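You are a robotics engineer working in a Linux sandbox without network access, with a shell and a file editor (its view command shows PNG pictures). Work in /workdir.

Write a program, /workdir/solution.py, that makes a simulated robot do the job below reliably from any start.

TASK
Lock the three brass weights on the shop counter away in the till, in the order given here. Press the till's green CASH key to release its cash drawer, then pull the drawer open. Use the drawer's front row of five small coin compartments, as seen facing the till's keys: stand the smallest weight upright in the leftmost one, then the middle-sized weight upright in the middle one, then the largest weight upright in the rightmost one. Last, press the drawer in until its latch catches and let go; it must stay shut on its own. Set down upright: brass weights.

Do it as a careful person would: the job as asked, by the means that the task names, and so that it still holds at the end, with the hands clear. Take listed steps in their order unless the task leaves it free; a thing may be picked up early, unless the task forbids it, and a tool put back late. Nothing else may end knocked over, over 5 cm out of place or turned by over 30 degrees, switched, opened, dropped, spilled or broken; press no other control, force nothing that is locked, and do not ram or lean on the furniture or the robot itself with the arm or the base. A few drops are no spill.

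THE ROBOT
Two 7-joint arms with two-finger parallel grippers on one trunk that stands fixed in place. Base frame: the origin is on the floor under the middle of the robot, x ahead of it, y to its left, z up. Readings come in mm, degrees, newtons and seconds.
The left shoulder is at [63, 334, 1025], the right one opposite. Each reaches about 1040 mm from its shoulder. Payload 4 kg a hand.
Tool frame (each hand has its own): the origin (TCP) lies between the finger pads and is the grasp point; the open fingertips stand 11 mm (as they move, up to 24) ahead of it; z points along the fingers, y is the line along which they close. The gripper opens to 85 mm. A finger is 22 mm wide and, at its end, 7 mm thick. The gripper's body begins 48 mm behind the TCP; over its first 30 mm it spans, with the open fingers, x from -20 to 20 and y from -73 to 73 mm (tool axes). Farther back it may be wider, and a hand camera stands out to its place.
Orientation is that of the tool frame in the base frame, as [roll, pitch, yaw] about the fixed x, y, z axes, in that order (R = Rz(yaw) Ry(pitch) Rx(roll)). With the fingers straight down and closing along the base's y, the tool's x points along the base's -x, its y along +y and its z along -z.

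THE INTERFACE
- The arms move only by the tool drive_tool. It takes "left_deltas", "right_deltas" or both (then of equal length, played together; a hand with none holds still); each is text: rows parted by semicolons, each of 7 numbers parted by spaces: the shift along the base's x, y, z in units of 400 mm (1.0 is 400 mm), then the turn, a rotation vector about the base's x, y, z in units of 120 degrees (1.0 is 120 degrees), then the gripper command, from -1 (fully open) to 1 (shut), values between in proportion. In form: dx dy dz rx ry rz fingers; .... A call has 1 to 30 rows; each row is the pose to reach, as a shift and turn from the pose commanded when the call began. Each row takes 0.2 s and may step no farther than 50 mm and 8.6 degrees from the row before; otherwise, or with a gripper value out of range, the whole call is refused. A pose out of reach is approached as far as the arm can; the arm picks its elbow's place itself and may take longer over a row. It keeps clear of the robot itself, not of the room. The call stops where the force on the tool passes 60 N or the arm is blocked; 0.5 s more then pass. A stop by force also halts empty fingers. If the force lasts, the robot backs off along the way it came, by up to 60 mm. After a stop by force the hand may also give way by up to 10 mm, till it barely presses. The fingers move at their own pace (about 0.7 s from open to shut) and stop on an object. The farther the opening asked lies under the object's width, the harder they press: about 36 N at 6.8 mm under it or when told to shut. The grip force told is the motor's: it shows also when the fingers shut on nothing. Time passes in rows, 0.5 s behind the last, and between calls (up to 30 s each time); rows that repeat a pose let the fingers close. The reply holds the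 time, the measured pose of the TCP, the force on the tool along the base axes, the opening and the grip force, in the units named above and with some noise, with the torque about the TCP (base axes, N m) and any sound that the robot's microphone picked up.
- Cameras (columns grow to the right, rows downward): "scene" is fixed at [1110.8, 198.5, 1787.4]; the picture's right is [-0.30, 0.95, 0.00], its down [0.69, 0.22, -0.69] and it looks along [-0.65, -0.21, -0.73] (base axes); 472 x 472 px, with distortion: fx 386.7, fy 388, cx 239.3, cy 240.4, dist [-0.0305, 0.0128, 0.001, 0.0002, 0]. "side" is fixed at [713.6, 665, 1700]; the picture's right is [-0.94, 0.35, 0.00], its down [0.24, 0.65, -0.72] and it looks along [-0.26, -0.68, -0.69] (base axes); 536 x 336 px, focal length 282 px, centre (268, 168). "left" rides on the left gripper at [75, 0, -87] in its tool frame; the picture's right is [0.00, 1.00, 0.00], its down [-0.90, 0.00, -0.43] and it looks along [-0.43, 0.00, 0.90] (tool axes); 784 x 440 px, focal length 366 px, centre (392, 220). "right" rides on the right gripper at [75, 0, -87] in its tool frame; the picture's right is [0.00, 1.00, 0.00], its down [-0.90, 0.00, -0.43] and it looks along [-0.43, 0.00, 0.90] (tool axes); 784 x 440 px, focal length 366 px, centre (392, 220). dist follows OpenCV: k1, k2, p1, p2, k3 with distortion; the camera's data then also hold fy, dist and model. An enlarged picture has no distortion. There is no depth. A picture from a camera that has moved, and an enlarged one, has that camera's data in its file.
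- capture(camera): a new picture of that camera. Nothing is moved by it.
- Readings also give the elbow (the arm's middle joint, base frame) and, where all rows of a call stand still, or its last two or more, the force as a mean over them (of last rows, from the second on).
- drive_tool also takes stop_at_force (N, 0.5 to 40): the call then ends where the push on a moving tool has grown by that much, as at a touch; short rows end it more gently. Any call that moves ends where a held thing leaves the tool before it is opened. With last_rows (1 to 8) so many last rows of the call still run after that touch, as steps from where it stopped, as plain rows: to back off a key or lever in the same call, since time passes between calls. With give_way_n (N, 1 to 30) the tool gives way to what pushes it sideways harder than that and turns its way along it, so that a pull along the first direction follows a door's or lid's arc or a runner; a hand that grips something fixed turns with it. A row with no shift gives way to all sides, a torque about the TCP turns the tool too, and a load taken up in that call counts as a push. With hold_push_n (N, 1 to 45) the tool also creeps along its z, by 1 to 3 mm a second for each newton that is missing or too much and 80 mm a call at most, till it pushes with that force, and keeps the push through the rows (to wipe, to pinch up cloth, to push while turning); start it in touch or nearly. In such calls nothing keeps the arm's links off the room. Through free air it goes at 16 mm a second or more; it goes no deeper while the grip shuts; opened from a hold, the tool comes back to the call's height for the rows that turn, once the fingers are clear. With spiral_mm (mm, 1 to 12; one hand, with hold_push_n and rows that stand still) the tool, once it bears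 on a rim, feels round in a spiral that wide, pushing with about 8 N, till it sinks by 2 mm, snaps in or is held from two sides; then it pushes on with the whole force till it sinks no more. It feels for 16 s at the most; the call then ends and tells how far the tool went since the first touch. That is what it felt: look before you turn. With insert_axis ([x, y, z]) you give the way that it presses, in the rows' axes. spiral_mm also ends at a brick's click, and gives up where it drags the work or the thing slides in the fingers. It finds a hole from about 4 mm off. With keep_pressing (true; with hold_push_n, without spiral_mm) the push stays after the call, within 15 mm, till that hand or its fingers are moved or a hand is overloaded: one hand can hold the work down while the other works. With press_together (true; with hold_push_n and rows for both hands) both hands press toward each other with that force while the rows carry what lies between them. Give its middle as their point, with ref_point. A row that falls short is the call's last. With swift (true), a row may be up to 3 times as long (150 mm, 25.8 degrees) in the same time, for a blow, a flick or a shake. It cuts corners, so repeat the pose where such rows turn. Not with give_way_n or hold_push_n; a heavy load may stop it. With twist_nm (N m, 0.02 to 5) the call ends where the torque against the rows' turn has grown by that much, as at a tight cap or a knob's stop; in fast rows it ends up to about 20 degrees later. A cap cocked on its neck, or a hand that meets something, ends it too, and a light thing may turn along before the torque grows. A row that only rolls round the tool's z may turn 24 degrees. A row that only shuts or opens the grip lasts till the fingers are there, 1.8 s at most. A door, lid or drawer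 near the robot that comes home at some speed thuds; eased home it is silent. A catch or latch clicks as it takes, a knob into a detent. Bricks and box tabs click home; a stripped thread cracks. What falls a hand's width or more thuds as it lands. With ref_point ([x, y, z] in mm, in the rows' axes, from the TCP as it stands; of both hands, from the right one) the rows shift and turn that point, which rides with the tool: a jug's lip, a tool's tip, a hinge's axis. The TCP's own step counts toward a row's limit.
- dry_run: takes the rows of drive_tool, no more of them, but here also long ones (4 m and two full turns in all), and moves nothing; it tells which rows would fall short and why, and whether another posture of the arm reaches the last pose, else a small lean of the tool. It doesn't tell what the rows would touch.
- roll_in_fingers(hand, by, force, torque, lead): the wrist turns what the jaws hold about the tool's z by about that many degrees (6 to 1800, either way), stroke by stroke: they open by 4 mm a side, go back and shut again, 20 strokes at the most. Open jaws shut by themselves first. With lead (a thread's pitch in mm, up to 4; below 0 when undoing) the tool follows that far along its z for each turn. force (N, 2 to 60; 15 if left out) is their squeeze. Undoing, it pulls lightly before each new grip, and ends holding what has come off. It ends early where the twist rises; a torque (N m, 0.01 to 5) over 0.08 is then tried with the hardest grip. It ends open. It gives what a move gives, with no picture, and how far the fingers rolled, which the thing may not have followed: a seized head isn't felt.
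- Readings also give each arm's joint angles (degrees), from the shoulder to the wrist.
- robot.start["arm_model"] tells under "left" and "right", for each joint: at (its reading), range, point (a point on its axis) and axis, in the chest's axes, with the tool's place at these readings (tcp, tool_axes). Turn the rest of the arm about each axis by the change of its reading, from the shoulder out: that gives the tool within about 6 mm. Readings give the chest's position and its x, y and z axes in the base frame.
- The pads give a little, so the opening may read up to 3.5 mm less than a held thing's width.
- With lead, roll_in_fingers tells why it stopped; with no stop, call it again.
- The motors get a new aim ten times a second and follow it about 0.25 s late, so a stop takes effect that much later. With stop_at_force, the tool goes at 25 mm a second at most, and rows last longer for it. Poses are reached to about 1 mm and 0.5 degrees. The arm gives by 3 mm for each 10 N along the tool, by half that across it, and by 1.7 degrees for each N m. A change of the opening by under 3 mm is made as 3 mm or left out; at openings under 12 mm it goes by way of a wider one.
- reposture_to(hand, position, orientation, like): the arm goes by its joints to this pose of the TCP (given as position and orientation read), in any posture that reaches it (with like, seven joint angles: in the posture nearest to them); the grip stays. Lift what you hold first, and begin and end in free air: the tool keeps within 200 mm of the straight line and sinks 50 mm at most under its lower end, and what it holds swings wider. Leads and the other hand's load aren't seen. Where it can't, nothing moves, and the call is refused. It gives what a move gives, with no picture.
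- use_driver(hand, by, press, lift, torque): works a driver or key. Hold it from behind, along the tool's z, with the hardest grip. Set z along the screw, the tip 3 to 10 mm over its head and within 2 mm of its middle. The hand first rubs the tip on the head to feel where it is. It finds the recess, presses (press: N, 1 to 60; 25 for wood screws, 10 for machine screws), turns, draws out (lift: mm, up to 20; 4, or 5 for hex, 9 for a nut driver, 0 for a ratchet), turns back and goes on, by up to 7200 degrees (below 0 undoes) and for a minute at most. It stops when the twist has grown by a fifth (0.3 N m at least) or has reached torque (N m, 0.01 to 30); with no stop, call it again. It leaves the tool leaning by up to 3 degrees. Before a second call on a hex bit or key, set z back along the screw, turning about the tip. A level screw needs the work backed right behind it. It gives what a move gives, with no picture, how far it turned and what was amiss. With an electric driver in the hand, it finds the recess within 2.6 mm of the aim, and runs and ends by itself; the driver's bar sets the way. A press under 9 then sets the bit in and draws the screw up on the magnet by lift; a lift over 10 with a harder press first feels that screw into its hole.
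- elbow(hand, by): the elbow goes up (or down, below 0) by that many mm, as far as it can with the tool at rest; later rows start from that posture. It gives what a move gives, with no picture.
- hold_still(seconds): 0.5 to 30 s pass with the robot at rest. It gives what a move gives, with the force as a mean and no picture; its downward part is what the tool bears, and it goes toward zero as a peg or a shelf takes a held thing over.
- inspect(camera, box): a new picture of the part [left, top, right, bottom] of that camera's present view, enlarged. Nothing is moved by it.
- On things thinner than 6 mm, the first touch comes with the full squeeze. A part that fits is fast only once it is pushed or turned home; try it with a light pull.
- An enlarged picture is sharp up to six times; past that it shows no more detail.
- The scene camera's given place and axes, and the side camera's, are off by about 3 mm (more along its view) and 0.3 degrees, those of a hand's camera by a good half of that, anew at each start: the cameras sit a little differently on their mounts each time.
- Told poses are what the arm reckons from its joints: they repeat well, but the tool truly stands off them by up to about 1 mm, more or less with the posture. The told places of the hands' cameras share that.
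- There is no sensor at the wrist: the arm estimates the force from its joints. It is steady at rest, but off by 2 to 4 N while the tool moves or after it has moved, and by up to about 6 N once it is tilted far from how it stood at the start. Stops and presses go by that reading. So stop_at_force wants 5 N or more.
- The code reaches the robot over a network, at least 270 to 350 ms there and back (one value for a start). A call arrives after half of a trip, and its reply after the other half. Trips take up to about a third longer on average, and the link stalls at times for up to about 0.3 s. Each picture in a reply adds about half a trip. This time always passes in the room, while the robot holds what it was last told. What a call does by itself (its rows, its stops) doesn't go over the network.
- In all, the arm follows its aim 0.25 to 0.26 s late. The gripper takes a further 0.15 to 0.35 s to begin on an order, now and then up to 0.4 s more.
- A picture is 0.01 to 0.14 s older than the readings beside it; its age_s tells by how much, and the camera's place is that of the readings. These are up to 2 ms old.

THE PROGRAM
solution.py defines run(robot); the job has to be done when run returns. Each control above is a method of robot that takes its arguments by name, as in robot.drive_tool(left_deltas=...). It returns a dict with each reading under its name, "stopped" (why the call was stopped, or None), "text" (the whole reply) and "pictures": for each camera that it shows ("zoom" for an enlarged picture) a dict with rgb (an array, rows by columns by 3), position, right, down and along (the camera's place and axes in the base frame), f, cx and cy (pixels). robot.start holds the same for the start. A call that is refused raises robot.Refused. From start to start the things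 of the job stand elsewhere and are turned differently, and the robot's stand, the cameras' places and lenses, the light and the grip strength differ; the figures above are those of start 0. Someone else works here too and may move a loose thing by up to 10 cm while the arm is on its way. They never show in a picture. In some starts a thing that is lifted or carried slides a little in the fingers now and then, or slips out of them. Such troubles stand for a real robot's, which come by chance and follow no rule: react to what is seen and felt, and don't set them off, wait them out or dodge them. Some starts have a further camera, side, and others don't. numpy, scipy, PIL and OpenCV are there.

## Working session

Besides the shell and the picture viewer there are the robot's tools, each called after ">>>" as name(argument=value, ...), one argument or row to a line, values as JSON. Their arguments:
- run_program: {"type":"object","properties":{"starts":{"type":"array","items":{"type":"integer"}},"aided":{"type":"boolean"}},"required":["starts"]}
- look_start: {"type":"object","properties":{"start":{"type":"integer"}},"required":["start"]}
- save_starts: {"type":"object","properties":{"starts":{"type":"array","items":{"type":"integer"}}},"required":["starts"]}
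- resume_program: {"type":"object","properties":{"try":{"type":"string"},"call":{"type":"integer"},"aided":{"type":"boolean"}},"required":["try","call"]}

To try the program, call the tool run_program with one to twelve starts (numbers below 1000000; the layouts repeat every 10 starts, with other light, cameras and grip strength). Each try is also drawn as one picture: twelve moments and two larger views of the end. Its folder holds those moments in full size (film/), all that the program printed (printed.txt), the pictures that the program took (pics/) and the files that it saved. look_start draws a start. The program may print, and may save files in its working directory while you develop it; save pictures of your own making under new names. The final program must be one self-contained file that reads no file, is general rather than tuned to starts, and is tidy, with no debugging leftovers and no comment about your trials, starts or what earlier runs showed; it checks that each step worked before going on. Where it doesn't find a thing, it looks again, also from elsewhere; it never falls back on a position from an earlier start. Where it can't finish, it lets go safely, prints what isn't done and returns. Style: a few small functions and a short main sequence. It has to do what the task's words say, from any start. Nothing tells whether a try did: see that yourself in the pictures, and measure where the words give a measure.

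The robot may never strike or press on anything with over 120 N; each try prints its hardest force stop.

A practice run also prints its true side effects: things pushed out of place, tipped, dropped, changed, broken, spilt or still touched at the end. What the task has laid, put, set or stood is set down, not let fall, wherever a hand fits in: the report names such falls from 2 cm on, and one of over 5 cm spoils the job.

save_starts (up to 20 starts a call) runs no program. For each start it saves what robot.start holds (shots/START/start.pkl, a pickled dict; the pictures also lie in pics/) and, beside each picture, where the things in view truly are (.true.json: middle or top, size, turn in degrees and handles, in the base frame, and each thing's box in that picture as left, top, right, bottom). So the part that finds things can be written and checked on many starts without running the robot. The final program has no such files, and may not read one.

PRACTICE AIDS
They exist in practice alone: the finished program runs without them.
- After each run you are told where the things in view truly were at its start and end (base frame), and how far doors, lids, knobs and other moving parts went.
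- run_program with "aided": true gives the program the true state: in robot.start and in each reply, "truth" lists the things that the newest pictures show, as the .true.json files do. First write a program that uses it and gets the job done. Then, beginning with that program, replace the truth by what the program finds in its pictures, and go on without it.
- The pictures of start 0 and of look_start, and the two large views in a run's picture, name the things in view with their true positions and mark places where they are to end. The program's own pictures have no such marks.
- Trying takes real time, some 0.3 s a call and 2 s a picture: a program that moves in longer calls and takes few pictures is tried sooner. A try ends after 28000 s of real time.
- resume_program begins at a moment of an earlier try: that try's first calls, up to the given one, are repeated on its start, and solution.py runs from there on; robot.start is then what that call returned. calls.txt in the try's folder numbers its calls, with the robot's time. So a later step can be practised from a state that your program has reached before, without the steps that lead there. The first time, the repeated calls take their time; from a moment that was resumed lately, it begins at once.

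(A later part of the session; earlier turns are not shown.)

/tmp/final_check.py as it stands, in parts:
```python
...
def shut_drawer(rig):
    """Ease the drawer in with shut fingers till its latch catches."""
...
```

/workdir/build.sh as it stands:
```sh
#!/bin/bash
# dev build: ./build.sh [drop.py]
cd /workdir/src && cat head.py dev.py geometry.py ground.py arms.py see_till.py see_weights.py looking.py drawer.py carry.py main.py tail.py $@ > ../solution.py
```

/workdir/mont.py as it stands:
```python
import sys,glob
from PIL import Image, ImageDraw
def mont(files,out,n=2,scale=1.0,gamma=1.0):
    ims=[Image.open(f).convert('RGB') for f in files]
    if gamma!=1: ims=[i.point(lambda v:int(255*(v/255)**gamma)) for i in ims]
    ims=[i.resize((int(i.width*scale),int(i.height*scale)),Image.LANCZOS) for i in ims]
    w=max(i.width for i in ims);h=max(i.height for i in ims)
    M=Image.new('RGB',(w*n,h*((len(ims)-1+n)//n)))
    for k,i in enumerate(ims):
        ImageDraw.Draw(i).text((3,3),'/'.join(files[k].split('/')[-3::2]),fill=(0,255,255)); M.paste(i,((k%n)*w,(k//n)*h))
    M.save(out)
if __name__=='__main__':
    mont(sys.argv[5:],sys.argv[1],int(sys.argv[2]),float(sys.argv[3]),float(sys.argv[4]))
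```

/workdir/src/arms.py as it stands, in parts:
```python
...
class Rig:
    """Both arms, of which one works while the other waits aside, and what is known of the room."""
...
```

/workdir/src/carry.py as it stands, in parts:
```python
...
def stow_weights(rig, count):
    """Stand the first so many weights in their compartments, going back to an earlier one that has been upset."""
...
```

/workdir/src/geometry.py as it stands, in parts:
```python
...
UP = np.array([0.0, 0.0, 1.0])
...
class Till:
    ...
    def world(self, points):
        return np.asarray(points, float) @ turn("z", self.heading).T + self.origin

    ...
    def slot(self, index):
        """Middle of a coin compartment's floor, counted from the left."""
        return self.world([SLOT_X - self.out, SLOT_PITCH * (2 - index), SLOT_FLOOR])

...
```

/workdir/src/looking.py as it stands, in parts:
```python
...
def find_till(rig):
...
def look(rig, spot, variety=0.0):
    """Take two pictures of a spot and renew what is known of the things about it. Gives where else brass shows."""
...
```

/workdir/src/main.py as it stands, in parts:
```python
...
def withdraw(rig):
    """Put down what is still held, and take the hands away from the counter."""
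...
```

View /workdir/my/a.png

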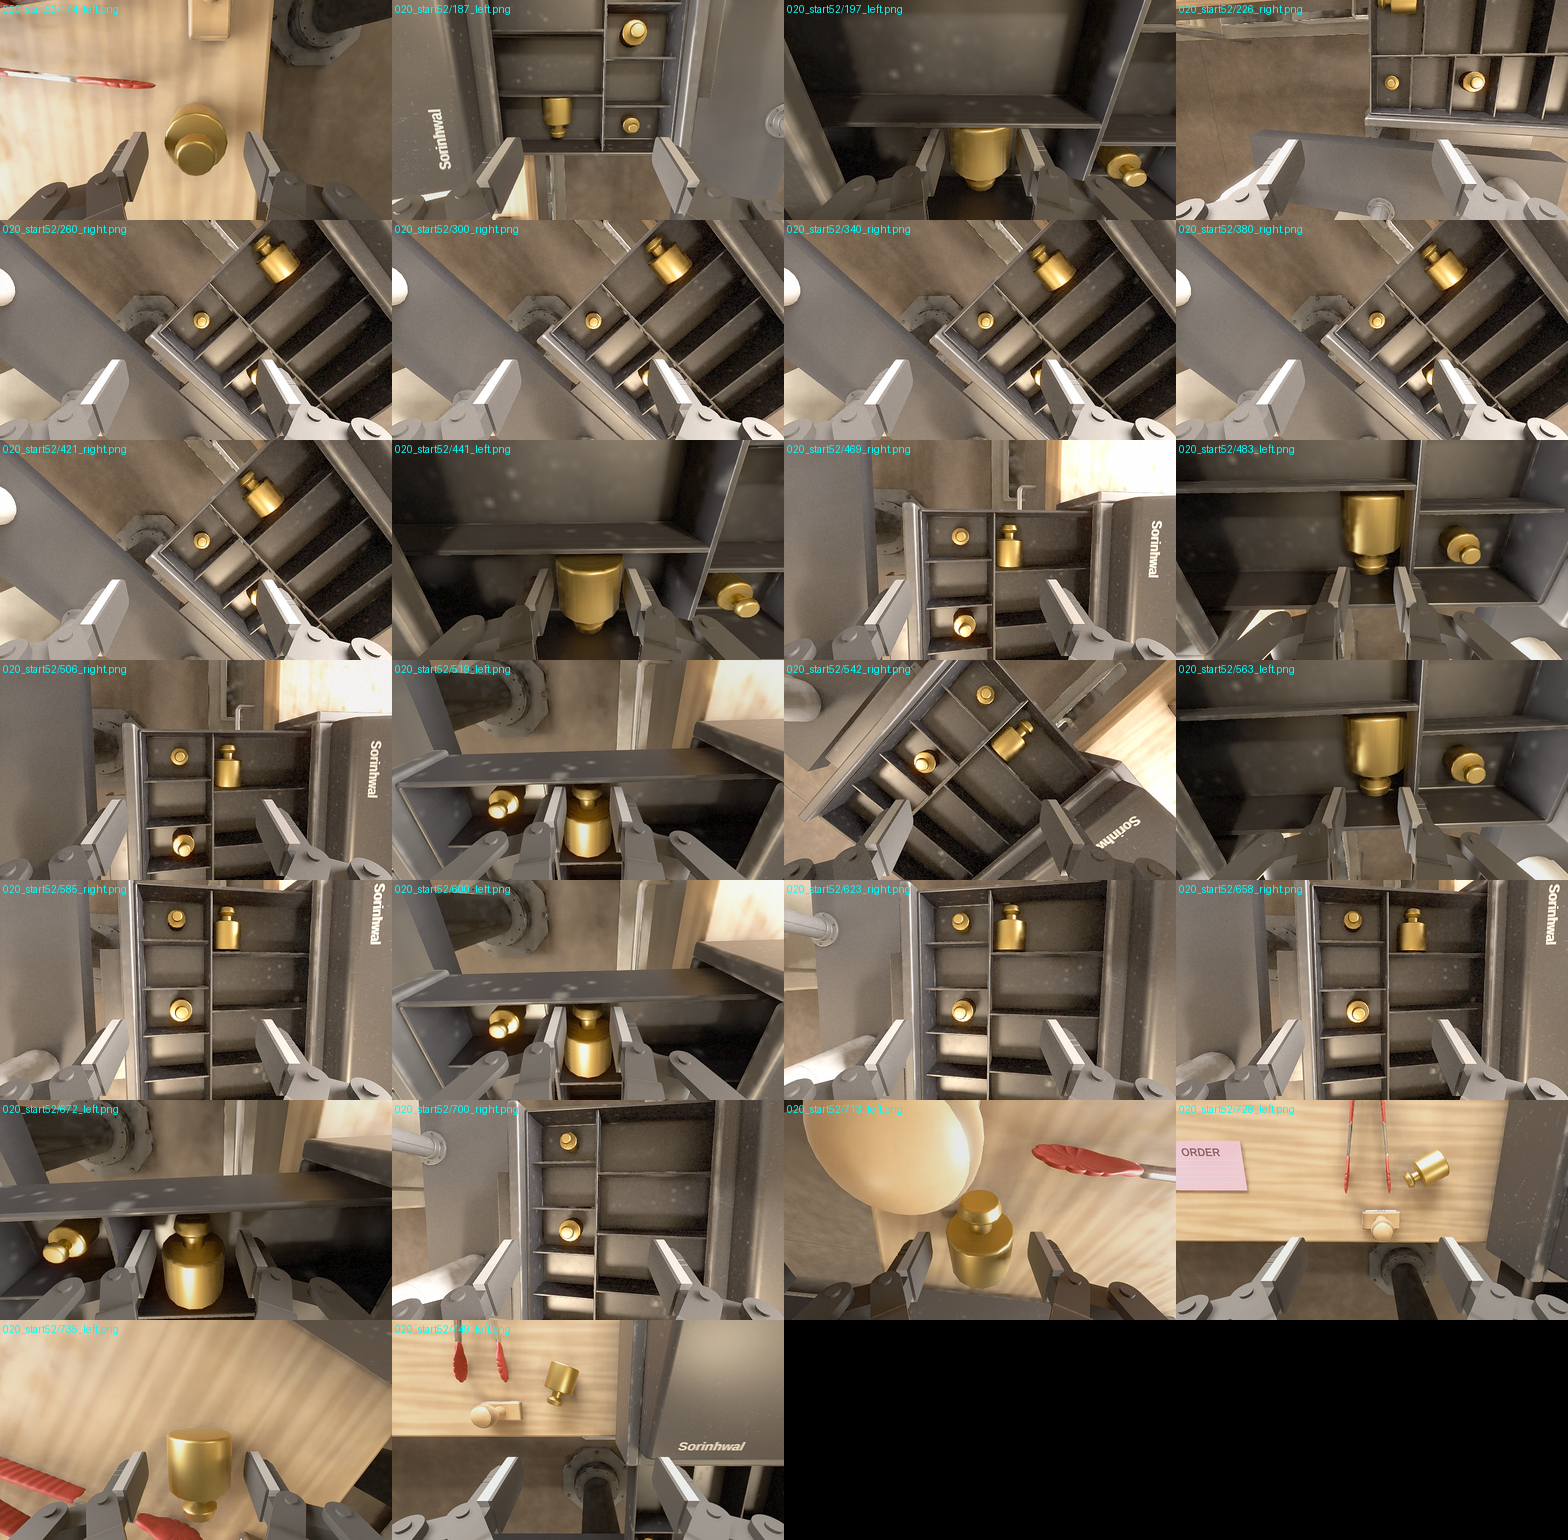

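```bash
cd /workdir && cat src/probe.py; ls runs/020_start52; awk 'NR>=600' runs/020_start52/calls.txt | awk '{printf "%s:%s%s ", $1,$2,substr($4,1,1)}'; echo; awk 'NR>=136 && NR<=175' runs/020_start52/calls.txt | awk '{printf "%s:%s%s ", $1,$2,substr($4,1,1)}'
```

```text
def run(robot):
    import json
    rig = Rig(robot); L, R = rig.arms; out = []
    L.set_gap(40)
    poses = [R.viewpoint(L.position + [0, 0, 90], aim(100, t, r), 300, 10) for r in (0, 90, 180, 270) for t in (90, 80, 100)]
    m, q = R.rate(np.array([[p[0]] for p in poses]), np.array([[p[1]] for p in poses]), None)
    k = int(np.argmax(m)); print(m, k)
    R.repose(poses[k], q[k])
    for k in range(6):
        R.picture(); out.append([L.position.tolist(), L.rotation.tolist()])
        L.shift([0, 0, 0], [0, 0, 45])
    json.dump(out, open('poses.json', 'w'))
calls.txt
film
film.png
pics
printed.txt
solution.py
600:1583.9c 601:1585.8d 602:1586.1c 603:1598.2d 604:1600.5r 605:1602.1d 606:1602.4c 607:1604.2d 608:1604.5c 609:1620.2d 610:1624.3r 611:1628.4r 612:1630.0d 613:1631.2d 614:1633.0d 615:1637.6d 616:1638.0c 617:1639.8d 618:1641.0d 619:1645.8d 620:1647.2d 621:1648.4d 622:1650.2d 623:1652.5d 624:1655.8r 625:1659.5r 626:1660.9d 627:1662.1d 628:1663.9d 629:1666.3d 630:1668.3d 631:1669.6d 632:1670.8d 633:1672.1d 634:1673.3d 635:1674.8d 636:1679.2d 637:1681.2r 638:1683.0d 639:1684.2d 640:1685.8d 641:1686.1c 642:1688.0d 643:1688.3c 644:1697.1d 645:1699.9r 646:1701.1d 647:1701.3c 648:1703.2d 649:1703.5c 650:1721.1r 651:1724.5r 652:1726.7d 653:1727.9d 654:1729.7d 655:1734.3d 656:1734.6c 657:1736.2d 658:1737.5d 659:1739.7d 660:1741.2d 661:1742.4d 662:1744.0d 663:1748.0d 664:1753.8r 665:1755.4d 666:1756.6d 667:1759.0d 668:1759.2c 669:1761.3d 670:1761.6c 671:1775.4d 672:1779.5r 673:1780.9d 674:1782.2d 675:1784.0d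 676:1788.5d 677:1788.8c 678:1790.7d 679:1791.9d 680:1795.9d 681:1797.3d 682:1798.5d 683:1800.7d 684:1804.8d 685:1806.7r 686:1808.1d 687:1809.3d 688:1811.6d 689:1812.0c 690:1813.8d 691:1814.1c 692:1822.1d 
136:397.6d 137:404.0r 138:405.8d 139:407.0d 140:408.8d 141:413.4d 142:413.9c 143:416.3d 144:417.5d 145:424.2d 146:425.6d 147:426.9d 148:428.2d 149:432.9d 150:434.9r 151:436.5d 152:437.7d 153:439.3d 154:439.6c 155:441.5d 156:441.8c 157:457.4d 158:458.9r 159:460.5d 160:461.8d 161:463.8d 162:468.6d 163:469.0c 164:470.7d 165:471.9d 166:474.2d 167:475.6d 168:476.8d 169:478.2d 170:480.4d 171:484.6r 172:488.1r 173:489.7d 174:490.9d 175:492.8d 
```

```bash
cd /workdir && cat > src/resume.py <<'EOF'

# dev only: go on from the middle of an earlier try, with the drawer open
def run(robot):
    robot.start["pictures"] = {c: robot.capture(camera=c)["pictures"][c] for c in ("left", "right", "scene")}
    rig = Rig(robot)
    for arm in rig.arms:
        arm.grip = 1 - 2 * arm.gap / 85
    find_till(rig)
    rig.till.out = 220.0
    for w, home in zip(rig.weights, HOMES):
        w.home = rig.till.world(home)
        w.middle, w.axis, w.set_down = rig.till.slot(w.slot), UP, True
    for w in rig.weights[DONE:]:
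        w.set_down, w.middle = False, w.home
    look(rig, rig.weights[0].home); look(rig, rig.weights[2].home)
    rig.weights[DONE].middle = rig.till.world(NEAR)
    try:
        stow_weights(rig, 3)
        shut_drawer(rig)
    except Unfinished as e:
        print('stopped', e)
    withdraw(rig)
EOF
cat > src/r52.py <<'EOF'
HOMES, DONE, NEAR = [[124, 253, 14], [104, 543, 17], [104, 453, 24]], 2, [-20, 100, 30]
MOST_TRIES = 7
EOF
./build.sh resume.py r52.py
```

```text
(no output)
```

>>> resume_program(
  try="020_start52",
  call=149,
  aided=true,
)

```text
start 52: the program ran to its end; ended at 1454 s after 366 calls; force stops 0; side effects: weight tipped; stamp tipped; stamp on the floor; stamp was pushed out of place; weight was dropped, not set down; large brass weight was let fall 7 cm into its place; picture: runs/021_start52/film.png
truly, at the start (base frame, mm): till cash key middle [617.0, -289.0, 1034.0], slid to -0.0 (shut 0.0, open 2.0); till cash drawer middle [665.0, -170.0, 916.0], slid to 0.0 (shut 0.0, open 300.0); small brass weight middle [620.0, 83.0, 897.0], turned 90.0 degrees; middle brass weight middle [600.0, 373.0, 902.0], turned 90.0 degrees; large brass weight middle [600.0, 283.0, 910.0], turned 90.0 degrees; till one key middle [640.0, -145.0, 1041.0], slid to -0.0 (shut 0.0, open 2.0); till five key middle [663.0, -169.0, 1048.0], slid to -0.0 (shut 0.0, open 2.0); rubber stamp middle [590.0, 183.0, 919.0], turned 90.0 degrees
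truly, at the end (base frame, mm): till cash key middle [617.0, -289.0, 1034.0], slid to -0.0 (shut 0.0, open 2.0); till cash drawer middle [445.0, -170.0, 916.0], slid to 220.4 (shut 0.0, open 300.0); small brass weight middle [366.0, -44.0, 920.0], turned 90.0 degrees; left till coin slot top [362.0, -45.0, 903.0], turned -90.0 degrees; middle brass weight middle [370.0, -170.0, 925.0], turned 96.0 degrees; third till coin slot top [362.0, -170.0, 903.0], turned -90.0 degrees; large brass weight middle [718.0, 112.0, 900.0], turned 118.0 degrees; right till coin slot top [362.0, -295.0, 903.0], turned -90.0 degrees; tongs middle [765.0, 205.0, 895.0], turned 177.0 degrees; till one key middle [640.0, -145.0, 1041.0], slid to -0.0 (shut 0.0, open 2.0); till five key middle [663.0, -169.0, 1048.0], slid to -0.0 (shut 0.0, open 2.0); order card middle [670.0, 473.0, 881.0], turned -90.0 degrees; shop counter fourth drawer middle [691.0, -3.0, 750.0], slid to 0.0 (shut 0.0, open 340.0)
truly, parts that move: till cash key slides from 0 (shut) to 2 (open) mm: -0 at the start, -0 to 1.4 on the way, -0 at the end; till cash drawer slides from 0 (shut) to 300 (open) mm: 0 at the start, 0 to 221.8 on the way, 220.4 at the end; till one key slides from 0 (shut) to 2 (open) mm: -0 at the start, -0 to -0 on the way, -0 at the end; till five key slides from 0 (shut) to 2 (open) mm: -0 at the start, -0 to -0 on the way, -0 at the end; till void key slides from 0 (shut) to 2 (open) mm: -0 at the start, -0 to -0 on the way, -0 at the end; shop counter fourth drawer slides from 0 (shut) to 340 (open) mm: 0 at the start, 0 to 0 on the way, 0 at the end; shop counter third drawer slides from 0 (shut) to 340 (open) mm: 0 at the start, 0 to 0 on the way, 0 at the end
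stopped the large weight could not be made to stand in its compartment
```

```bash
cd /workdir && awk '/^PLAN/{p=1} p' runs/021_start52/log.txt | grep -v "^  fit\|^chosen\|^no plan there" | cut -c1-260 | sed 's/; the commanded pose is now the measured one//' | grep -v "drive .* \(1\|2\) \[" | grep -v "repose\|^PIC" | head -150
```

```text
PLAN large cost 0.0 w 42 gap 50 pick [-21.6 103.1  58.3] tilt 0 x [-0. -1.  0.] z [ 0.  0. -1.] put [101.1 458.1  35.3] tilt 0 x [ 0.5 -0.9  0. ] z [ 0.  0. -1.]
  drive left 5 [ 473.9  -65.8 1033.6] gap 50.4 0.1 F [-2.0, 1.7, -1.9] 630.0 []
  drive left 13 [473.2 -67.2 941. ] gap 50.0 0.1 F [-4.0, 0.2, 0.9] 634.6 []
there [ 1.  -0.5] 0.9082774540831685
carry [[-21, 103, 60], [-21, 103, 86], [-12, 106, 136], [16, 109, 175], [52, 124, 194], [91, 142, 206], [110, 185, 210], [119, 219, 188], [115, 239, 147], [103, 265, 109], [101, 311, 124], [101, 361, 124], [101, 410, 122], [101, 446, 94], [101, 458, 71]] lean 
  drive left 28 [ 522.   -56.5 1061.2] gap 32.9 0.1 F [-1.8, 2.4, -1.9] 640.5 ['stopped in row 7 (left hand): the held thing left the tool']
  drive left 3 [ 521.7  -56.2 1081.1] gap 49.2 0.1 F [-1.8, 3.5, -1.8] 644.5 []
  drive left 4 [ 461.8  -56.5 1111.6] gap 49.2 0.1 F [-0.3, 2.0, -3.5] 646.9 []
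  drive right 5 [ 306.1 -231.8 1010.3] gap 60.0 0.0 F [0.3, 0.7, 0.7] 659.6 []
  drive right 7 [ 307.2 -230.9  980.9] gap 60.0 0.1 F [1.7, -0.4, 1.1] 661.9 []
out 220.1512369065948 True
  drive right 3 [ 306.9 -231.4 1040.9] gap 31.9 0.0 F [1.8, -0.2, 0.4] 670.1 []
  drive right 5 [ 247.1 -231.2 1110.7] gap 31.9 0.2 F [0.1, -1.2, -0.1] 674.2 []
  drive right 4 [ 383.   -43.4 1086.2] gap 85.1 0.0 F [1.0, -1.4, 0.8] 681.4 []
  drive right 4 [ 429.9 -119.4 1085.4] gap 85.1 0.1 F [1.8, -1.1, 1.0] 683.5 []
LOOK [-128.4  125.5   36.8] out 220.2 219.9 small at [-129.8  125.3   36.8] lean 0 ERR [0.  0.2 1.2] true 0 large at [ 11.2 119.2  44. ] lean 90 ERR [-5.   0.2  2. ] true 90
  drive right 4 [ 368.9 -118.9 1110.9] gap 85.1 0.1 F [3.0, -0.3, 0.3] 696.4 []
  drive right 4 [ 293.7 -208.4 1089.1] gap 85.1 0.2 F [1.9, 1.8, 1.0] 706.3 []
  drive right 4 [ 340.3 -132.2 1089.9] gap 85.1 0.2 F [0.6, -1.1, 0.8] 708.5 []
LOOK [-124.9   -0.4   40.4] out 220.2 219.9 small at [-128.9  124.6   36.8] lean 0 ERR [ 0.9 -0.5  1.2] true 0 middle at [-125.1   -1.1   40.4] lean 0 ERR [ 0.7 -0.2  0.7] true 0 large at [ 11.2 119.2  44. ] lean 90 ERR [-5.   0.2  2. ] true 90
  drive right 4 [ 280.3 -132.8 1110. ] gap 85.1 0.1 F [1.8, -0.7, 0.0] 718.2 []
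  drive right 4 [ 429.   -89.  1093.5] gap 85.1 0.0 F [1.1, 0.0, 1.3] 721.6 []
  drive right 5 [ 476.8  -12.3 1093.7] gap 85.1 0.0 F [0.3, -0.2, 1.3] 724.1 []
LOOK [ 11.2 119.2  44. ] out 220.2 219.9 small at [-128.5  124.9   36.8] lean 0 ERR [ 1.3 -0.2  1.2] true 0 middle at [-125.1   -1.1   40.4] lean 0 ERR [ 0.7 -0.2  0.7] true 0 large at [ 13.2 117.2  44. ] lean 90 ERR [-2.2 -2.4  2. ] true 90
  drive right 4 [ 416.5  -12.4 1110.9] gap 85.1 0.0 F [0.8, -0.7, 0.5] 742.0 []
DRAG large [ 11.2 114.9  64.4] [-22.   0.   0.]
  drive right 5 [ 506.6  -54.4 1039.1] gap 0.0 17.7 F [0.9, -0.8, 0.7] 748.8 []
  drive right 17 [507.  -53.7 967.8] gap 0.0 11.5 F [-0.4, -1.7, 5.6] 753.0 []
  drive right 6 [ 507.   -53.8 1039.2] gap 0.0 17.4 F [1.2, -0.1, 2.0] 755.1 []
  drive right 5 [ 446.8  -53.6 1110.9] gap 0.0 17.6 F [-0.2, -0.8, 0.2] 757.4 []
  drive right 5 [ 306.4 -230.7 1010.2] gap 60.4 0.1 F [-0.3, -0.2, 0.9] 767.2 []
  drive right 7 [ 306.6 -230.8  980.2] gap 60.4 0.1 F [0.8, -0.4, 1.8] 769.4 []
out 220.15117411801097 True
  drive right 3 [ 306.7 -231.4 1041.9] gap 31.9 0.0 F [2.1, -2.1, 0.7] 777.8 []
  drive right 5 [ 247.2 -231.  1110.4] gap 31.9 0.0 F [1.5, -0.9, -0.6] 783.2 []
  drive right 4 [ 306.1 -120.9 1085.7] gap 85.1 0.1 F [0.6, -0.9, 0.9] 794.1 []
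  drive right 4 [ 353.7  -44.8 1085.4] gap 85.1 0.0 F [0.3, -0.4, 0.0] 796.3 []
LOOK [-128.5  124.9   36.8] out 220.2 219.8 small at [-129.   125.4   36.8] lean 0 ERR [0.8 0.3 1.2] true 0
  drive right 4 [ 293.2  -45.4 1111.9] gap 85.1 0.0 F [1.1, 0.1, 0.1] 807.3 []
  drive right 4 [ 340.5 -133.7 1149.9] gap 85.1 0.0 F [1.3, -1.3, 1.2] 813.1 []
LOOK [-125.1   -1.1   40.4] out 220.2 219.8 small at [-128.3  125.2   36.8] lean 0 ERR [1.5 0.1 1.2] true 0 middle at [-124.6   -0.2   40.4] lean 0 ERR [1.2 0.7 0.7] true 0
  drive right 4 [ 431.2  -91.4 1092.9] gap 85.1 0.0 F [0.0, -0.2, 1.8] 827.0 []
  drive right 5 [ 478.7  -14.7 1093.3] gap 85.1 0.0 F [0.9, 0.2, 0.6] 829.5 []
LOOK [ 13.2 117.2  44. ] out 220.2 219.8 small at [-127.9  125.1   36.8] lean 0 ERR [ 1.9 -0.1  1.2] true 0 middle at [ 14.5 119.1  61.6] lean 64 ERR [142.8 123.   19.4] true 0
  drive right 4 [ 418.7  -14.5 1111.1] gap 85.1 0.1 F [0.6, -0.9, -0.3] 844.7 []
  drive right 4 [ 338.6 -131.5 1149.1] gap 85.1 0.1 F [0.6, -0.3, 0.9] 850.7 []
LOOK [-127.     0.3   40. ] out 220.2 219.8 small at [-128.5  125.1   36.8] lean 0 ERR [1.3 0.  1.2] true 0 middle at [-124.9   -0.8   40.4] lean 0 ERR [1.  0.1 0.7] true 0
  drive right 4 [ 450.5  -65.6 1088.1] gap 85.1 0.0 F [0.2, -0.5, 2.3] 864.5 []
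  drive right 5 [ 498.    11.3 1089.4] gap 85.1 0.1 F [1.1, -0.1, -0.3] 867.7 []
LOOK [ 32.5 142.8  40. ] out 220.2 219.8 small at [-128.3  125.2   36.8] lean 0 ERR [1.5 0.1 1.2] true 0 middle at [ 13.9 119.2  60.2] lean 136 ERR [141.6 122.5  13. ] true 0
  drive right 4 [ 437.8   11.6 1110.8] gap 85.1 0.0 F [1.6, -1.9, 1.9] 882.5 []
  drive right 4 [ 370.4 -235.6 1092.6] gap 85.1 0.1 F [0.3, -1.0, 0.3] 891.5 []
  drive right 5 [ 418.5 -159.5 1093.6] gap 85.1 0.1 F [-0.4, -1.4, 0.8] 894.7 []
LOOK [-127.     0.3   40. ] out 220.2 219.8 small at [-128.3  125.2   36.8] lean 0 ERR [1.5 0.1 1.2] true 0 middle at [-125.4    0.2   40.4] lean 0 ERR [0.4 1.1 0.7] true 0
  drive right 4 [ 359.1 -159.8 1111.6] gap 85.1 0.0 F [0.5, -1.1, 1.1] 905.2 []
  drive right 4 [ 460.9 -124.8 1093.3] gap 85.1 0.1 F [-1.0, -1.2, 1.0] 908.8 []
  drive right 4 [ 507.7  -48.7 1093.9] gap 85.1 0.1 F [0.7, -0.1, 0.3] 911.1 []
LOOK [ 13.1 111.1  40. ] out 220.2 219.8 small at [-129.3  125.8   36.8] lean 0 ERR [0.5 0.7 1.2] true 0 middle at [-125.4    0.2   40.4] lean 0 ERR [0.4 1.1 0.7] true 0 large at [ 10.8 120.   44. ] lean 90 ERR [-4.5  0.3  2. ] true 90
  drive right 4 [ 447.6  -48.4 1110.7] gap 85.1 0.0 F [0.3, -1.3, 1.7] 936.0 []
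DRAG large [  8.7 117.7  64.4] [-22.   0.   0.]
  drive right 5 [ 505.1  -51.5 1038.9] gap 0.0 15.9 F [1.7, -1.6, 0.6] 942.7 []
  drive right 17 [504.8 -51.5 967.8] gap 0.0 12.1 F [1.2, -0.5, 6.4] 946.9 []
  drive right 6 [ 504.4  -51.4 1039.1] gap 0.0 16.0 F [0.3, -0.5, 1.4] 949.1 []
  drive right 5 [ 444.1  -51.  1110.2] gap 0.0 16.4 F [1.1, -0.2, 0.4] 952.4 []
  drive right 5 [ 306.9 -231.5 1010.4] gap 60.0 0.2 F [1.1, -0.7, 1.4] 960.1 []
  drive right 7 [ 306.8 -231.2  980.3] gap 60.0 0.1 F [0.7, -0.1, 1.5] 962.3 []
out 220.05117412293896 True
  drive right 3 [ 306.5 -231.  1040.5] gap 31.9 0.0 F [0.2, -1.2, 0.9] 970.6 []
  drive right 5 [ 246.5 -230.9 1111.2] gap 31.9 0.1 F [0.5, -1.4, 0.2] 976.1 []
  drive right 4 [ 381.7  -42.8 1086. ] gap 85.1 0.2 F [1.4, -0.4, 0.6] 983.4 []
  drive right 4 [ 429.5 -118.9 1085.8] gap 85.1 0.0 F [0.8, -1.7, 1.6] 985.6 []
LOOK [-129.3  125.8   36.8] out 220.1 219.7 small at [-129.6  125.2   36.8] lean 0 ERR [0.2 0.1 1.2] true 0 large at [ 11.5 119.3  44. ] lean 90 ERR [-4.8  0.3  2. ] true 90
  drive right 4 [ 368.9 -118.2 1111.4] gap 85.1 0.1 F [1.3, -0.5, -0.2] 1000.6 []
  drive right 4 [ 292.1 -207.7 1089.4] gap 85.1 0.1 F [0.3, 0.1, 1.2] 1010.7 []
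  drive right 4 [ 340.  -132.1 1089.5] gap 85.1 0.0 F [0.2, -1.1, 2.0] 1013.0 []
LOOK [-125.4    0.2   40.4] out 220.1 219.7 small at [-128.4  124.8   36.8] lean 0 ERR [ 1.4 -0.3  1.2] true 0 middle at [-124.9   -1.    40.4] lean 0 ERR [ 1.  -0.1  0.7] true 0 large at [ 11.5 119.3  44. ] lean 90 ERR [-4.8  0.3  2. ] true 90
  drive right 4 [ 279.8 -132.4 1110.8] gap 85.1 0.2 F [2.7, -0.4, 0.6] 1024.8 []
  drive right 4 [ 429.7  -89.2 1092.5] gap 85.1 0.0 F [2.5, -0.8, 2.0] 1028.2 []
  drive right 5 [ 476.4  -12.4 1093.1] gap 85.1 0.1 F [-0.6, 0.3, 0.2] 1030.6 []
LOOK [ 11.5 119.3  44. ] out 220.1 219.7 small at [-128.1  125.    36.8] lean 0 ERR [ 1.7 -0.1  1.2] true 0 middle at [-124.9   -1.    40.4] lean 0 ERR [ 1.  -0.1  0.7] true 0 large at [ 14.  117.2  44. ] lean 90 ERR [-1.4 -2.3  2. ] true 90
  drive right 4 [ 416.2  -12.2 1111.1] gap 85.1 0.2 F [1.4, -1.5, 0.6] 1050.9 []
DRAG large [ 12.  114.8  64.4] [-22.  -0.   0.]
  drive right 5 [ 508.   -54.3 1039.2] gap 0.0 13.5 F [-0.2, -1.1, 0.6] 1057.8 []
  drive right 17 [507.8 -53.7 967.7] gap 0.0 11.5 F [1.1, -2.0, 1.6] 1062.4 ['stopped in row 17 (right hand): the force on the tool changed by as much as was asked; the commanded pose now ']
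  drive right 11 [482.5 -53.8 967.9] gap 0.0 12.5 F [4.9, -1.4, 6.7] 1065.3 []
  drive right 6 [ 479.2  -54.2 1038.8] gap 0.0 13.4 F [1.3, -1.3, 0.9] 1067.3 []
  drive right 5 [ 419.4  -53.8 1110.5] gap 0.0 13.0 F [0.9, -2.0, -0.3] 1070.0 []
  drive right 5 [ 305.7 -231.2 1010.4] gap 60.4 0.1 F [-0.3, -1.4, 0.4] 1079.8 []
  drive right 7 [ 306.8 -231.1  980.6] gap 60.4 0.1 F [0.8, 0.4, 2.1] 1082.0 []
out 219.95126831074273 True
  drive right 3 [ 307.1 -231.3 1040.8] gap 31.9 0.0 F [2.3, -1.0, -0.4] 1090.7 []
  drive right 5 [ 247.1 -231.1 1110.7] gap 31.9 0.0 F [1.2, -0.7, 0.4] 1095.9 []
  drive right 4 [ 307.1 -121.3 1085.3] gap 85.1 0.0 F [0.6, 0.7, -0.7] 1106.8 []
  drive right 4 [ 353.5  -45.3 1086.8] gap 85.1 0.1 F [1.3, -0.1, 1.0] 1109.8 []
LOOK [-128.1  125.    36.8] out 220.0 219.8 small at [-129.1  125.4   36.8] lean 0 ERR [0.7 0.2 1.2] true 0
  drive right 4 [ 293.5  -45.6 1110.9] gap 85.1 0.0 F [1.1, -0.9, 0.6] 1119.4 []
  drive right 5 [ 341.  -132.2 1148.9] gap 85.1 0.0 F [-0.7, -0.2, 0.1] 1125.6 []
LOOK [-124.9   -1.    40.4] out 220.0 219.8 small at [-128.4  125.2   36.8] lean 0 ERR [1.3 0.1 1.2] true 0 middle at [-124.6   -0.6   40.4] lean 0 ERR [1.2 0.2 0.7] true 0
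  drive right 4 [ 479.5  -14.3 1152.8] gap 85.1 0.0 F [1.7, -0.3, 0.6] 1139.5 []
LOOK [ 14.  117.2  44. ] out 220.0 219.8 small at [-127.8  125.2   36.8] lean 0 ERR [2.  0.1 1.2] true 0 middle at [-124.6   -0.6   40.4] lean 0 ERR [1.2 0.2 0.7] true 0 large at [-11.1 119.6  44. ] lean 90 ERR [0.6 0.9 2. ] true 90
PLAN large cost 0.0 w 42 gap 50 pick [-15.7 114.3  57.5] tilt 20 x [-0.6 -0.7 -0.3] z [ 0.2  0.3 -0.9] put [103.5 453.9  34.5] tilt 20 x [ 0.5 -0.8 -0.3] z [-0.2  0.3 -0.9]
  drive left 5 [ 480.8  -54.5 1032.5] gap 48.8 0.0 F [-0.5, 2.6, -2.2] 1165.0 []
  drive left 13 [479.4 -55.6 938.4] gap 48.8 0.1 F [-1.5, 0.2, -1.0] 1169.5 []
there [ 0.7 -2.8] 0.8434850278761324
carry [[-16, 114, 58], [-16, 114, 85], [-15, 114, 138], [11, 115, 178], [42, 127, 191], [70, 153, 196], [81, 191, 195], [93, 218, 166], [99, 241, 129], [101, 279, 138], [110, 312, 124], [111, 352, 122], [112, 393, 120], [113, 423, 93], [106, 448, 71]] lean 5
  drive left 29 [ 518.8  -49.9 1065.3] gap 32.9 0.1 F [-1.8, 1.2, -1.8] 1175.5 ['stopped in row 7 (left hand): the held thing left the tool']
  drive left 3 [ 518.8  -50.2 1085.1] gap 48.8 0.1 F [-1.5, 1.0, -1.5] 1179.7 []
  drive left 4 [ 458.8  -49.9 1112.1] gap 48.8 0.1 F [-1.8, 0.6, -0.2] 1181.9 []
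  drive right 5 [ 306.8 -230.9 1010. ] gap 60.4 0.1 F [0.5, -0.3, -1.6] 1194.5 []
  drive right 7 [ 306.8 -230.9  980.4] gap 60.4 0.0 F [1.2, -1.4, -0.5] 1196.7 []
out 220.55117409829893 True
  drive right 3 [ 306.7 -231.2 1040.6] gap 31.9 0.1 F [1.8, -0.2, -0.7] 1205.2 []
  drive right 5 [ 246.4 -231.4 1111.6] gap 31.9 0.2 F [1.5, -1.0, 0.5] 1210.1 []
  drive right 4 [ 307.1 -119.7 1085.9] gap 84.7 0.0 F [0.1, -0.7, 1.8] 1221.7 []
  drive right 4 [ 354.1  -44.9 1085.8] gap 84.7 0.1 F [1.1, 0.1, 1.4] 1224.0 []
LOOK [-127.8  125.2   36.8] out 220.6 220.3 small at [-128.9  125.3   36.8] lean 0 ERR [0.9 0.2 1.2] true 0
  drive right 4 [ 294.5  -45.  1111.2] gap 84.7 0.1 F [1.6, -0.5, -0.9] 1233.0 []
  drive right 4 [ 341.9 -132.3 1149.3] gap 84.7 0.1 F [1.9, -0.3, 1.5] 1238.8 []
LOOK [-124.6   -0.6   40.4] out 220.6 220.3 small at [-128.2  125.2   36.8] lean 0 ERR [1.6 0.1 1.2] true 0 middle at [-124.5   -0.6   40.4] lean 0 ERR [1.4 0.3 0.7] true 0
  drive right 4 [ 444.9  -83.9 1079.3] gap 84.7 0.0 F [0.6, -0.8, 0.6] 1253.3 []
  drive right 5 [ 492.4   -6.3 1078.7] gap 84.7 0.1 F [0.9, -1.3, -0.2] 1255.7 []
LOOK [ 27.1 124.8  30. ] out 220.6 220.3 small at [-128.   125.    36.8] lean 0 ERR [ 1.8 -0.1  1.2] true 0 middle at [-124.5   -0.6   40.4] lean 0 ERR [1.4 0.3 0.7] true 0 large at [ -6.9 114.5  44. ] lean 90 ERR [0.4 0.2 2. ] true 90
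  drive right 4 [ 432.9   -5.9 1110.3] gap 84.7 0.1 F [1.1, -1.2, 0.5] 1273.0 []
PLAN large cost 0.0 w 42 gap 46 pick [-11.1 108.9  57.5] tilt 20 x [-0.6 -0.8 -0.3] z [ 0.2  0.3 -0.9] put [103.5 453.9  34.5] tilt 20 x [ 0.5 -0.8 -0.3] z [-0.2  0.3 -0.9]
  drive left 5 [ 484.8  -60.7 1033.7] gap 46.0 0.1 F [-1.8, 0.3, -1.7] 1285.5 []
  drive left 13 [484.5 -60.1 938.5] gap 46.0 0.0 F [0.1, 1.5, -0.3] 1290.1 []
there [-2.2 -3.2] 0.8695864937825037
carry [[-11, 109, 58], [-11, 109, 84], [-11, 109, 137], [11, 115, 178], [42, 127, 191], [70, 153, 196], [81, 191, 195], [93, 219, 168], [99, 240, 129], [101, 278, 138], [110, 312, 124], [112, 352, 122], [112, 393, 120], [113, 423, 93], [106, 448, 71]] lean 6
  drive left 29 [ 607.   158.2 1003.5] gap 32.9 0.1 F [-2.6, 1.6, -2.9] 1298.8 ['heard: thud, thud', 'stopped in row 21 (left hand): the held thing left the tool']
  drive left 3 [ 607.   158.  1031.7] gap 48.8 0.0 F [-0.9, 1.1, -1.3] 1303.0 []
  drive left 5 [ 546.5  157.7 1110.7] gap 48.8 0.0 F [-1.0, 0.7, -2.8] 1305.4 []
  drive left 5 [ 306.4 -287.8 1009.6] gap 60.0 0.2 F [-0.3, 0.2, -0.5] 1313.2 []
  drive left 8 [ 306.5 -288.   979.6] gap 60.0 0.0 F [-1.1, 1.9, -2.2] 1315.5 []
out 220.3690688545475 True
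  drive left 3 [ 307.  -287.7 1040. ] gap 31.9 0.1 F [0.1, 1.3, -1.7] 1324.2 []
  drive left 5 [ 246.3 -288.2 1111.4] gap 31.9 0.0 F [-0.9, 1.7, -1.9] 1329.6 []
  drive left 4 [ 367.6   72.3 1074.6] gap 85.1 0.1 F [-1.6, 0.7, -2.6] 1338.1 []
  drive left 4 [ 414.1   -4.5 1073.8] gap 85.1 0.1 F [-1.2, 1.4, -2.0] 1340.3 []
LOOK [-128.   125.    36.8] out 220.4 220.4 small at [-128.1  125.2   36.8] lean 0 ERR [1.6 0.1 1.2] true 0
  drive left 4 [ 354.2   -3.8 1111.2] gap 85.1 0.0 F [-1.8, 0.7, -2.0] 1350.6 []
  drive left 4 [ 370.7  -52.8 1077.9] gap 85.1 0.1 F [-0.2, -0.7, -2.2] 1353.8 []
  drive left 5 [ 418.3 -129.8 1077.6] gap 85.1 0.1 F [-0.2, 0.3, -1.9] 1356.3 []
LOOK [-124.5   -0.6   40.4] out 220.4 220.4 small at [-128.2  125.1   36.8] lean 0 ERR [1.6 0.  1.2] true 0 middle at [-124.3   -0.2   40.4] lean 0 ERR [1.5 0.6 0.7] true 0
  drive left 4 [ 357.5 -129.7 1111.2] gap 85.1 0.1 F [-0.4, -0.7, -1.5] 1368.2 []
  drive left 4 [ 527.5  202.5 1078.2] gap 85.1 0.0 F [-0.2, 1.7, -1.9] 1374.0 []
  drive left 5 [ 576.1  125.2 1078.8] gap 85.1 0.0 F [-0.6, 3.0, -0.6] 1376.4 []
LOOK [110.1 334.2  30. ] out 220.4 220.4 small at [-128.2  125.1   36.8] lean 0 ERR [1.6 0.  1.2] true 0 middle at [-124.3   -0.2   40.4] lean 0 ERR [1.5 0.6 0.7] true 0 large at [126.  326.8  21. ] lean 90 ERR [1.  0.7 1. ] true 90
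  drive left 4 [ 515.3  126.3 1112.1] gap 85.1 0.0 F [-0.4, 1.3, -1.2] 1391.6 []
PLAN large cost 40.0 w 24 gap 38 pick [149.1 304.5  36.5] tilt 0 x [ 0.7 -0.7  0. ] z [ 0.  0. -1.] put [ 83.9 442.1  36.5] tilt 0 x [-0.5 -0.9  0. ] z [ 0.  0. -1.]
  drive left 5 [ 645.6  136.  1012.5] gap 37.6 0.0 F [-2.0, 0.8, -2.0] 1399.9 []
```

```bash
cd /workdir && awk '/^PLAN large cost 40/{p=1} p' runs/021_start52/log.txt | grep -v "^  fit\|^chosen\|^no plan there" | cut -c1-330 | sed 's/; the commanded pose is now the measured one//' | head -40; ls runs/021_start52/pics/*.png | tail -7; ls runs/021_start52/map* | tail -2; grep -B1 "^carry" runs/021_start52/log.txt | grep drive
```

```text
PLAN large cost 40.0 w 24 gap 38 pick [149.1 304.5  36.5] tilt 0 x [ 0.7 -0.7  0. ] z [ 0.  0. -1.] put [ 83.9 442.1  36.5] tilt 0 x [-0.5 -0.9  0. ] z [ 0.  0. -1.]
  drive left 1 [ 584.5  135.4 1111.2] gap 37.6 0.0 F [-1.1, 0.7, -1.2] 1397.0 []
  drive left 2 [ 584.5  135.4 1111.2] gap 37.6 0.2 F [-1.2, 0.6, -1.3] 1398.2 []
  drive left 5 [ 645.6  136.  1012.5] gap 37.6 0.0 F [-2.0, 0.8, -2.0] 1399.9 []
  drive left 13 [644.5 134.5 916.8] gap 37.6 0.2 F [-1.3, 1.5, -0.8] 1404.5 []
PIC 548_left.png 37.6 [-0.26, 0.65, 0.3] [('till c', [445.0, -170.0, 916.0], None, None, 220.4), ('small ', [366.0, -44.0, 920.0], 0, 90.0, None), ('middle', [370.0, -170.0, 925.0], 0, 96.0, None), ('large ', [625.0, 153.0, 901.0], 90, -134.0, None)]
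there [-1.6  1.1] 0.9761926671031325
  drive left 1 [644.5 134.6 917.3] gap 22.8 21.3 F [-1.1, -0.9, -0.9] 1407.3 []
  drive left 2 [644.5 134.7 917.3] gap 22.8 21.3 F [-1.6, -0.9, -1.1] 1408.5 []
carry [[149, 304, 36], [149, 304, 62], [149, 304, 114], [148, 305, 161], [140, 320, 159], [134, 337, 159], [128, 354, 156], [117, 371, 156], [108, 388, 148], [103, 406, 126], [96, 423, 107], [86, 439, 107]] lean 0
  drive left 23 [ 639.3  144.9 1042.5] gap 14.1 0.0 F [-2.3, 0.9, -0.5] 1410.9 ['stopped in row 8 (left hand): the held thing left the tool']
  drive left 1 [ 639.1  144.9 1042.8] gap 31.2 0.0 F [-2.9, 1.4, -0.8] 1412.3 []
  drive left 2 [ 639.1  144.9 1042.7] gap 31.2 0.0 F [-2.9, 1.4, -0.7] 1413.5 []
  drive left 3 [ 639.4  144.7 1062.1] gap 31.2 0.0 F [-0.6, 0.8, -3.5] 1415.0 []
  drive left 4 [ 579.6  144.8 1111.8] gap 31.2 0.0 F [-1.7, -0.3, -1.8] 1419.5 []
  repose left [ 480.7  130.8 1111. ] [ 32.   12.5   3.9  81.6   5.1  74.8 -29.1] [ 32.8  12.5   4.7  81.6   5.1  74.8 -29.2] None 1423.5
  drive left 1 [ 480.9  130.7 1110.8] gap 85.1 0.1 F [-0.9, 0.8, -0.6] 1425.4 []
  drive left 2 [ 480.9  130.7 1110.8] gap 85.1 0.1 F [-1.0, 0.6, -0.5] 1426.6 []
  drive left 4 [ 541.8  131.1 1079.3] gap 85.1 0.1 F [-0.3, 1.5, -1.3] 1428.2 []
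PIC 560_left.png 85.1 [-0.26, 0.65, 0.3] [('till c', [445.0, -170.0, 916.0], None, None, 220.4), ('small ', [366.0, -44.0, 920.0], 0, 90.0, None), ('middle', [370.0, -170.0, 925.0], 0, 96.0, None), ('large ', [718.0, 112.0, 900.0], 90, 118.0, None)]
  drive left 4 [ 588.3  207.2 1078.8] gap 85.1 0.2 F [-0.3, -0.3, -2.2] 1430.3 []
PIC 562_left.png 85.1 [-0.26, 0.65, 0.3] [('till c', [445.0, -170.0, 916.0], None, None, 220.4), ('small ', [366.0, -44.0, 920.0], 0, 90.0, None), ('middle', [370.0, -170.0, 925.0], 0, 96.0, None), ('large ', [718.0, 112.0, 900.0], 90, 118.0, None)]
LOOK [123.2 338.7  30. ] out 220.4 220.4 small at [-128.2  125.1   36.8] lean 0 ERR [1.6 0.  1.2] true 0 middle at [-124.3   -0.2   40.4] lean 0 ERR [1.5 0.6 0.7] true 0
  drive left 4 [ 528.   206.8 1111.3] gap 85.1 0.1 F [-0.9, 0.7, -2.1] 1437.3 []
  repose left [ 591.2  106.3 1110.5] [ 11.2  29.9 -17.2  57.4   4.3  82.2  19.5] [ 10.8  29.7 -18.   57.7   4.6  81.8  19.2] None 1440.0
  drive left 4 [ 650.5  105.9 1063.8] gap 85.1 0.1 F [0.5, 1.3, -1.0] 1441.7 []
PIC 567_left.png 85.1 [-0.26, 0.65, 0.3] [('till c', [445.0, -170.0, 916.0], None, None, 220.4), ('small ', [366.0, -44.0, 920.0], 0, 90.0, None), ('middle', [370.0, -170.0, 925.0], 0, 96.0, None), ('large ', [718.0, 112.0, 900.0], 90, 118.0, None)]
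  drive left 5 [ 698.7  181.7 1064.5] gap 85.1 0.1 F [-2.5, 1.3, -1.9] 1444.0 []
PIC 569_left.png 85.1 [-0.26, 0.65, 0.3] [('till c', [445.0, -170.0, 916.0], None, None, 220.4), ('small ', [366.0, -44.0, 920.0], 0, 90.0, None), ('middle', [370.0, -170.0, 925.0], 0, 96.0, None), ('large ', [718.0, 112.0, 900.0], 90, 118.0, None)]
LOOK [218.  275.4  15. ] out 220.4 220.4 small at [-128.2  125.1   36.8] lean 0 ERR [1.6 0.  1.2] true 0 middle at [-124.3   -0.2   40.4] lean 0 ERR [1.5 0.6 0.7] true 0 large at [218.3 279.3  21. ] lean 90 ERR [1.3 1.1 2. ] true 90
  drive left 4 [ 638.7  181.7 1110.8] gap 85.1 0.1 F [-0.7, 1.0, -1.5] 1454.1 []
runs/021_start52/pics/539_left.png
runs/021_start52/pics/541_left.png
runs/021_start52/pics/548_left.png
runs/021_start52/pics/560_left.png
runs/021_start52/pics/562_left.png
runs/021_start52/pics/567_left.png
runs/021_start52/pics/569_left.png
runs/021_start52/map_29.png
runs/021_start52/map_30.png
  drive left 2 [474.4 -66.  940.6] gap 42.8 20.1 F [-1.1, 0.9, -1.6] 637.9 []
  drive left 2 [479.6 -55.5 939.3] gap 42.8 20.3 F [-1.6, 3.0, -1.3] 1173.0 []
  drive left 2 [484.5 -60.  938.6] gap 42.8 20.5 F [0.1, 1.3, -0.9] 1293.3 []
  drive left 2 [644.5 134.7 917.3] gap 22.8 21.3 F [-1.6, -0.9, -1.1] 1408.5 []
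```

```bash
cd /workdir && python mont.py my/a.png 2 1 1 runs/021_start52/map_{01,27}.png runs/019_start42/map_{01,07}.png; for d in runs/015_* runs/019_*; do echo -n "$d: "; grep -B1 "^carry" $d/log.txt | grep drive | awk '{for(i=1;i<=NF;i++) if($i=="gap") printf "%s/%s ", $(i+1),$(i+2)}'; echo " slips: $(grep -o 'row [0-9]* (.* hand): the held' $d/log.txt | awk '{printf $2" "}')"; done
```

```text
runs/015_start28: 24.8/24.4 30.3/29.1 42.8/27.1  slips: 
runs/015_start30: 24.4/33.0 24.9/33.5 31.3/27.6 31.6/28.5 42.0/27.2 42.9/31.3  slips: 10 21 7 
runs/015_start31: 24.8/29.6 24.8/29.9 24.8/30.7 24.8/25.5 25.1/30.2 25.1/30.0 25.1/29.9 24.8/30.6 24.8/30.2 24.8/30.3 24.8/30.2 24.8/30.4 24.8/25.2 24.8/30.0 24.8/30.0 31.3/29.9 30.5/30.0 42.9/28.8 59.1/31.0 42.9/28.4  slips: 6 15 5 6 11 
runs/015_start32: 23.8/30.1 30.4/31.0 30.4/30.7 41.3/30.0 41.3/30.5  slips: 8 6 
runs/015_start33: 24.8/32.3 31.2/28.9 42.8/32.4  slips: 12 
runs/015_start34: 24.8/31.7 31.4/31.5 42.9/28.6  slips: 
runs/015_start35: 23.5/19.7 30.4/19.9 42.9/22.8  slips: 
runs/015_start36: 23.5/17.6 31.1/18.3 30.5/17.6 42.8/20.3  slips: 6 
runs/015_start37: 23.5/42.4 31.3/41.8 42.9/37.6  slips: 
runs/015_start38: 24.8/23.1 31.2/19.3 42.8/21.1  slips: 
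runs/015_start39: 23.5/21.8 31.9/21.8 31.5/21.7 31.9/20.7 42.8/24.3  slips: 27 12 
runs/019_start33: 23.6/28.6 31.2/29.9 42.8/32.3 42.4/29.6  slips: 17 
runs/019_start40: 24.5/27.5 31.3/28.7 42.8/32.3  slips: 
runs/019_start41: 24.4/31.8 31.2/32.6 42.8/37.4  slips: 
runs/019_start42: 23.8/29.8 30.2/33.4 30.2/30.3 40.7/29.5  slips: 21 
runs/019_start43: 23.6/34.2 31.2/28.1 42.9/32.2  slips: 
runs/019_start44: 24.8/27.4 34.5/23.8 24.8/27.7 24.8/26.9 24.8/27.0 30.5/27.5 17.2/23.4 42.8/26.1  slips: 7 12 
runs/019_start45: 23.6/29.7 31.2/25.2 42.8/29.1  slips: 
runs/019_start46: 23.7/24.2 31.2/25.8 42.8/27.9  slips: 
runs/019_start47: 23.4/36.0 31.1/30.0 42.7/33.4  slips: 
runs/019_start48: 23.6/41.0 32.0/36.8 42.8/37.6 42.8/37.6  slips: 7 
runs/019_start49: 23.7/37.1 32.1/31.1 42.9/35.1  slips: 
```

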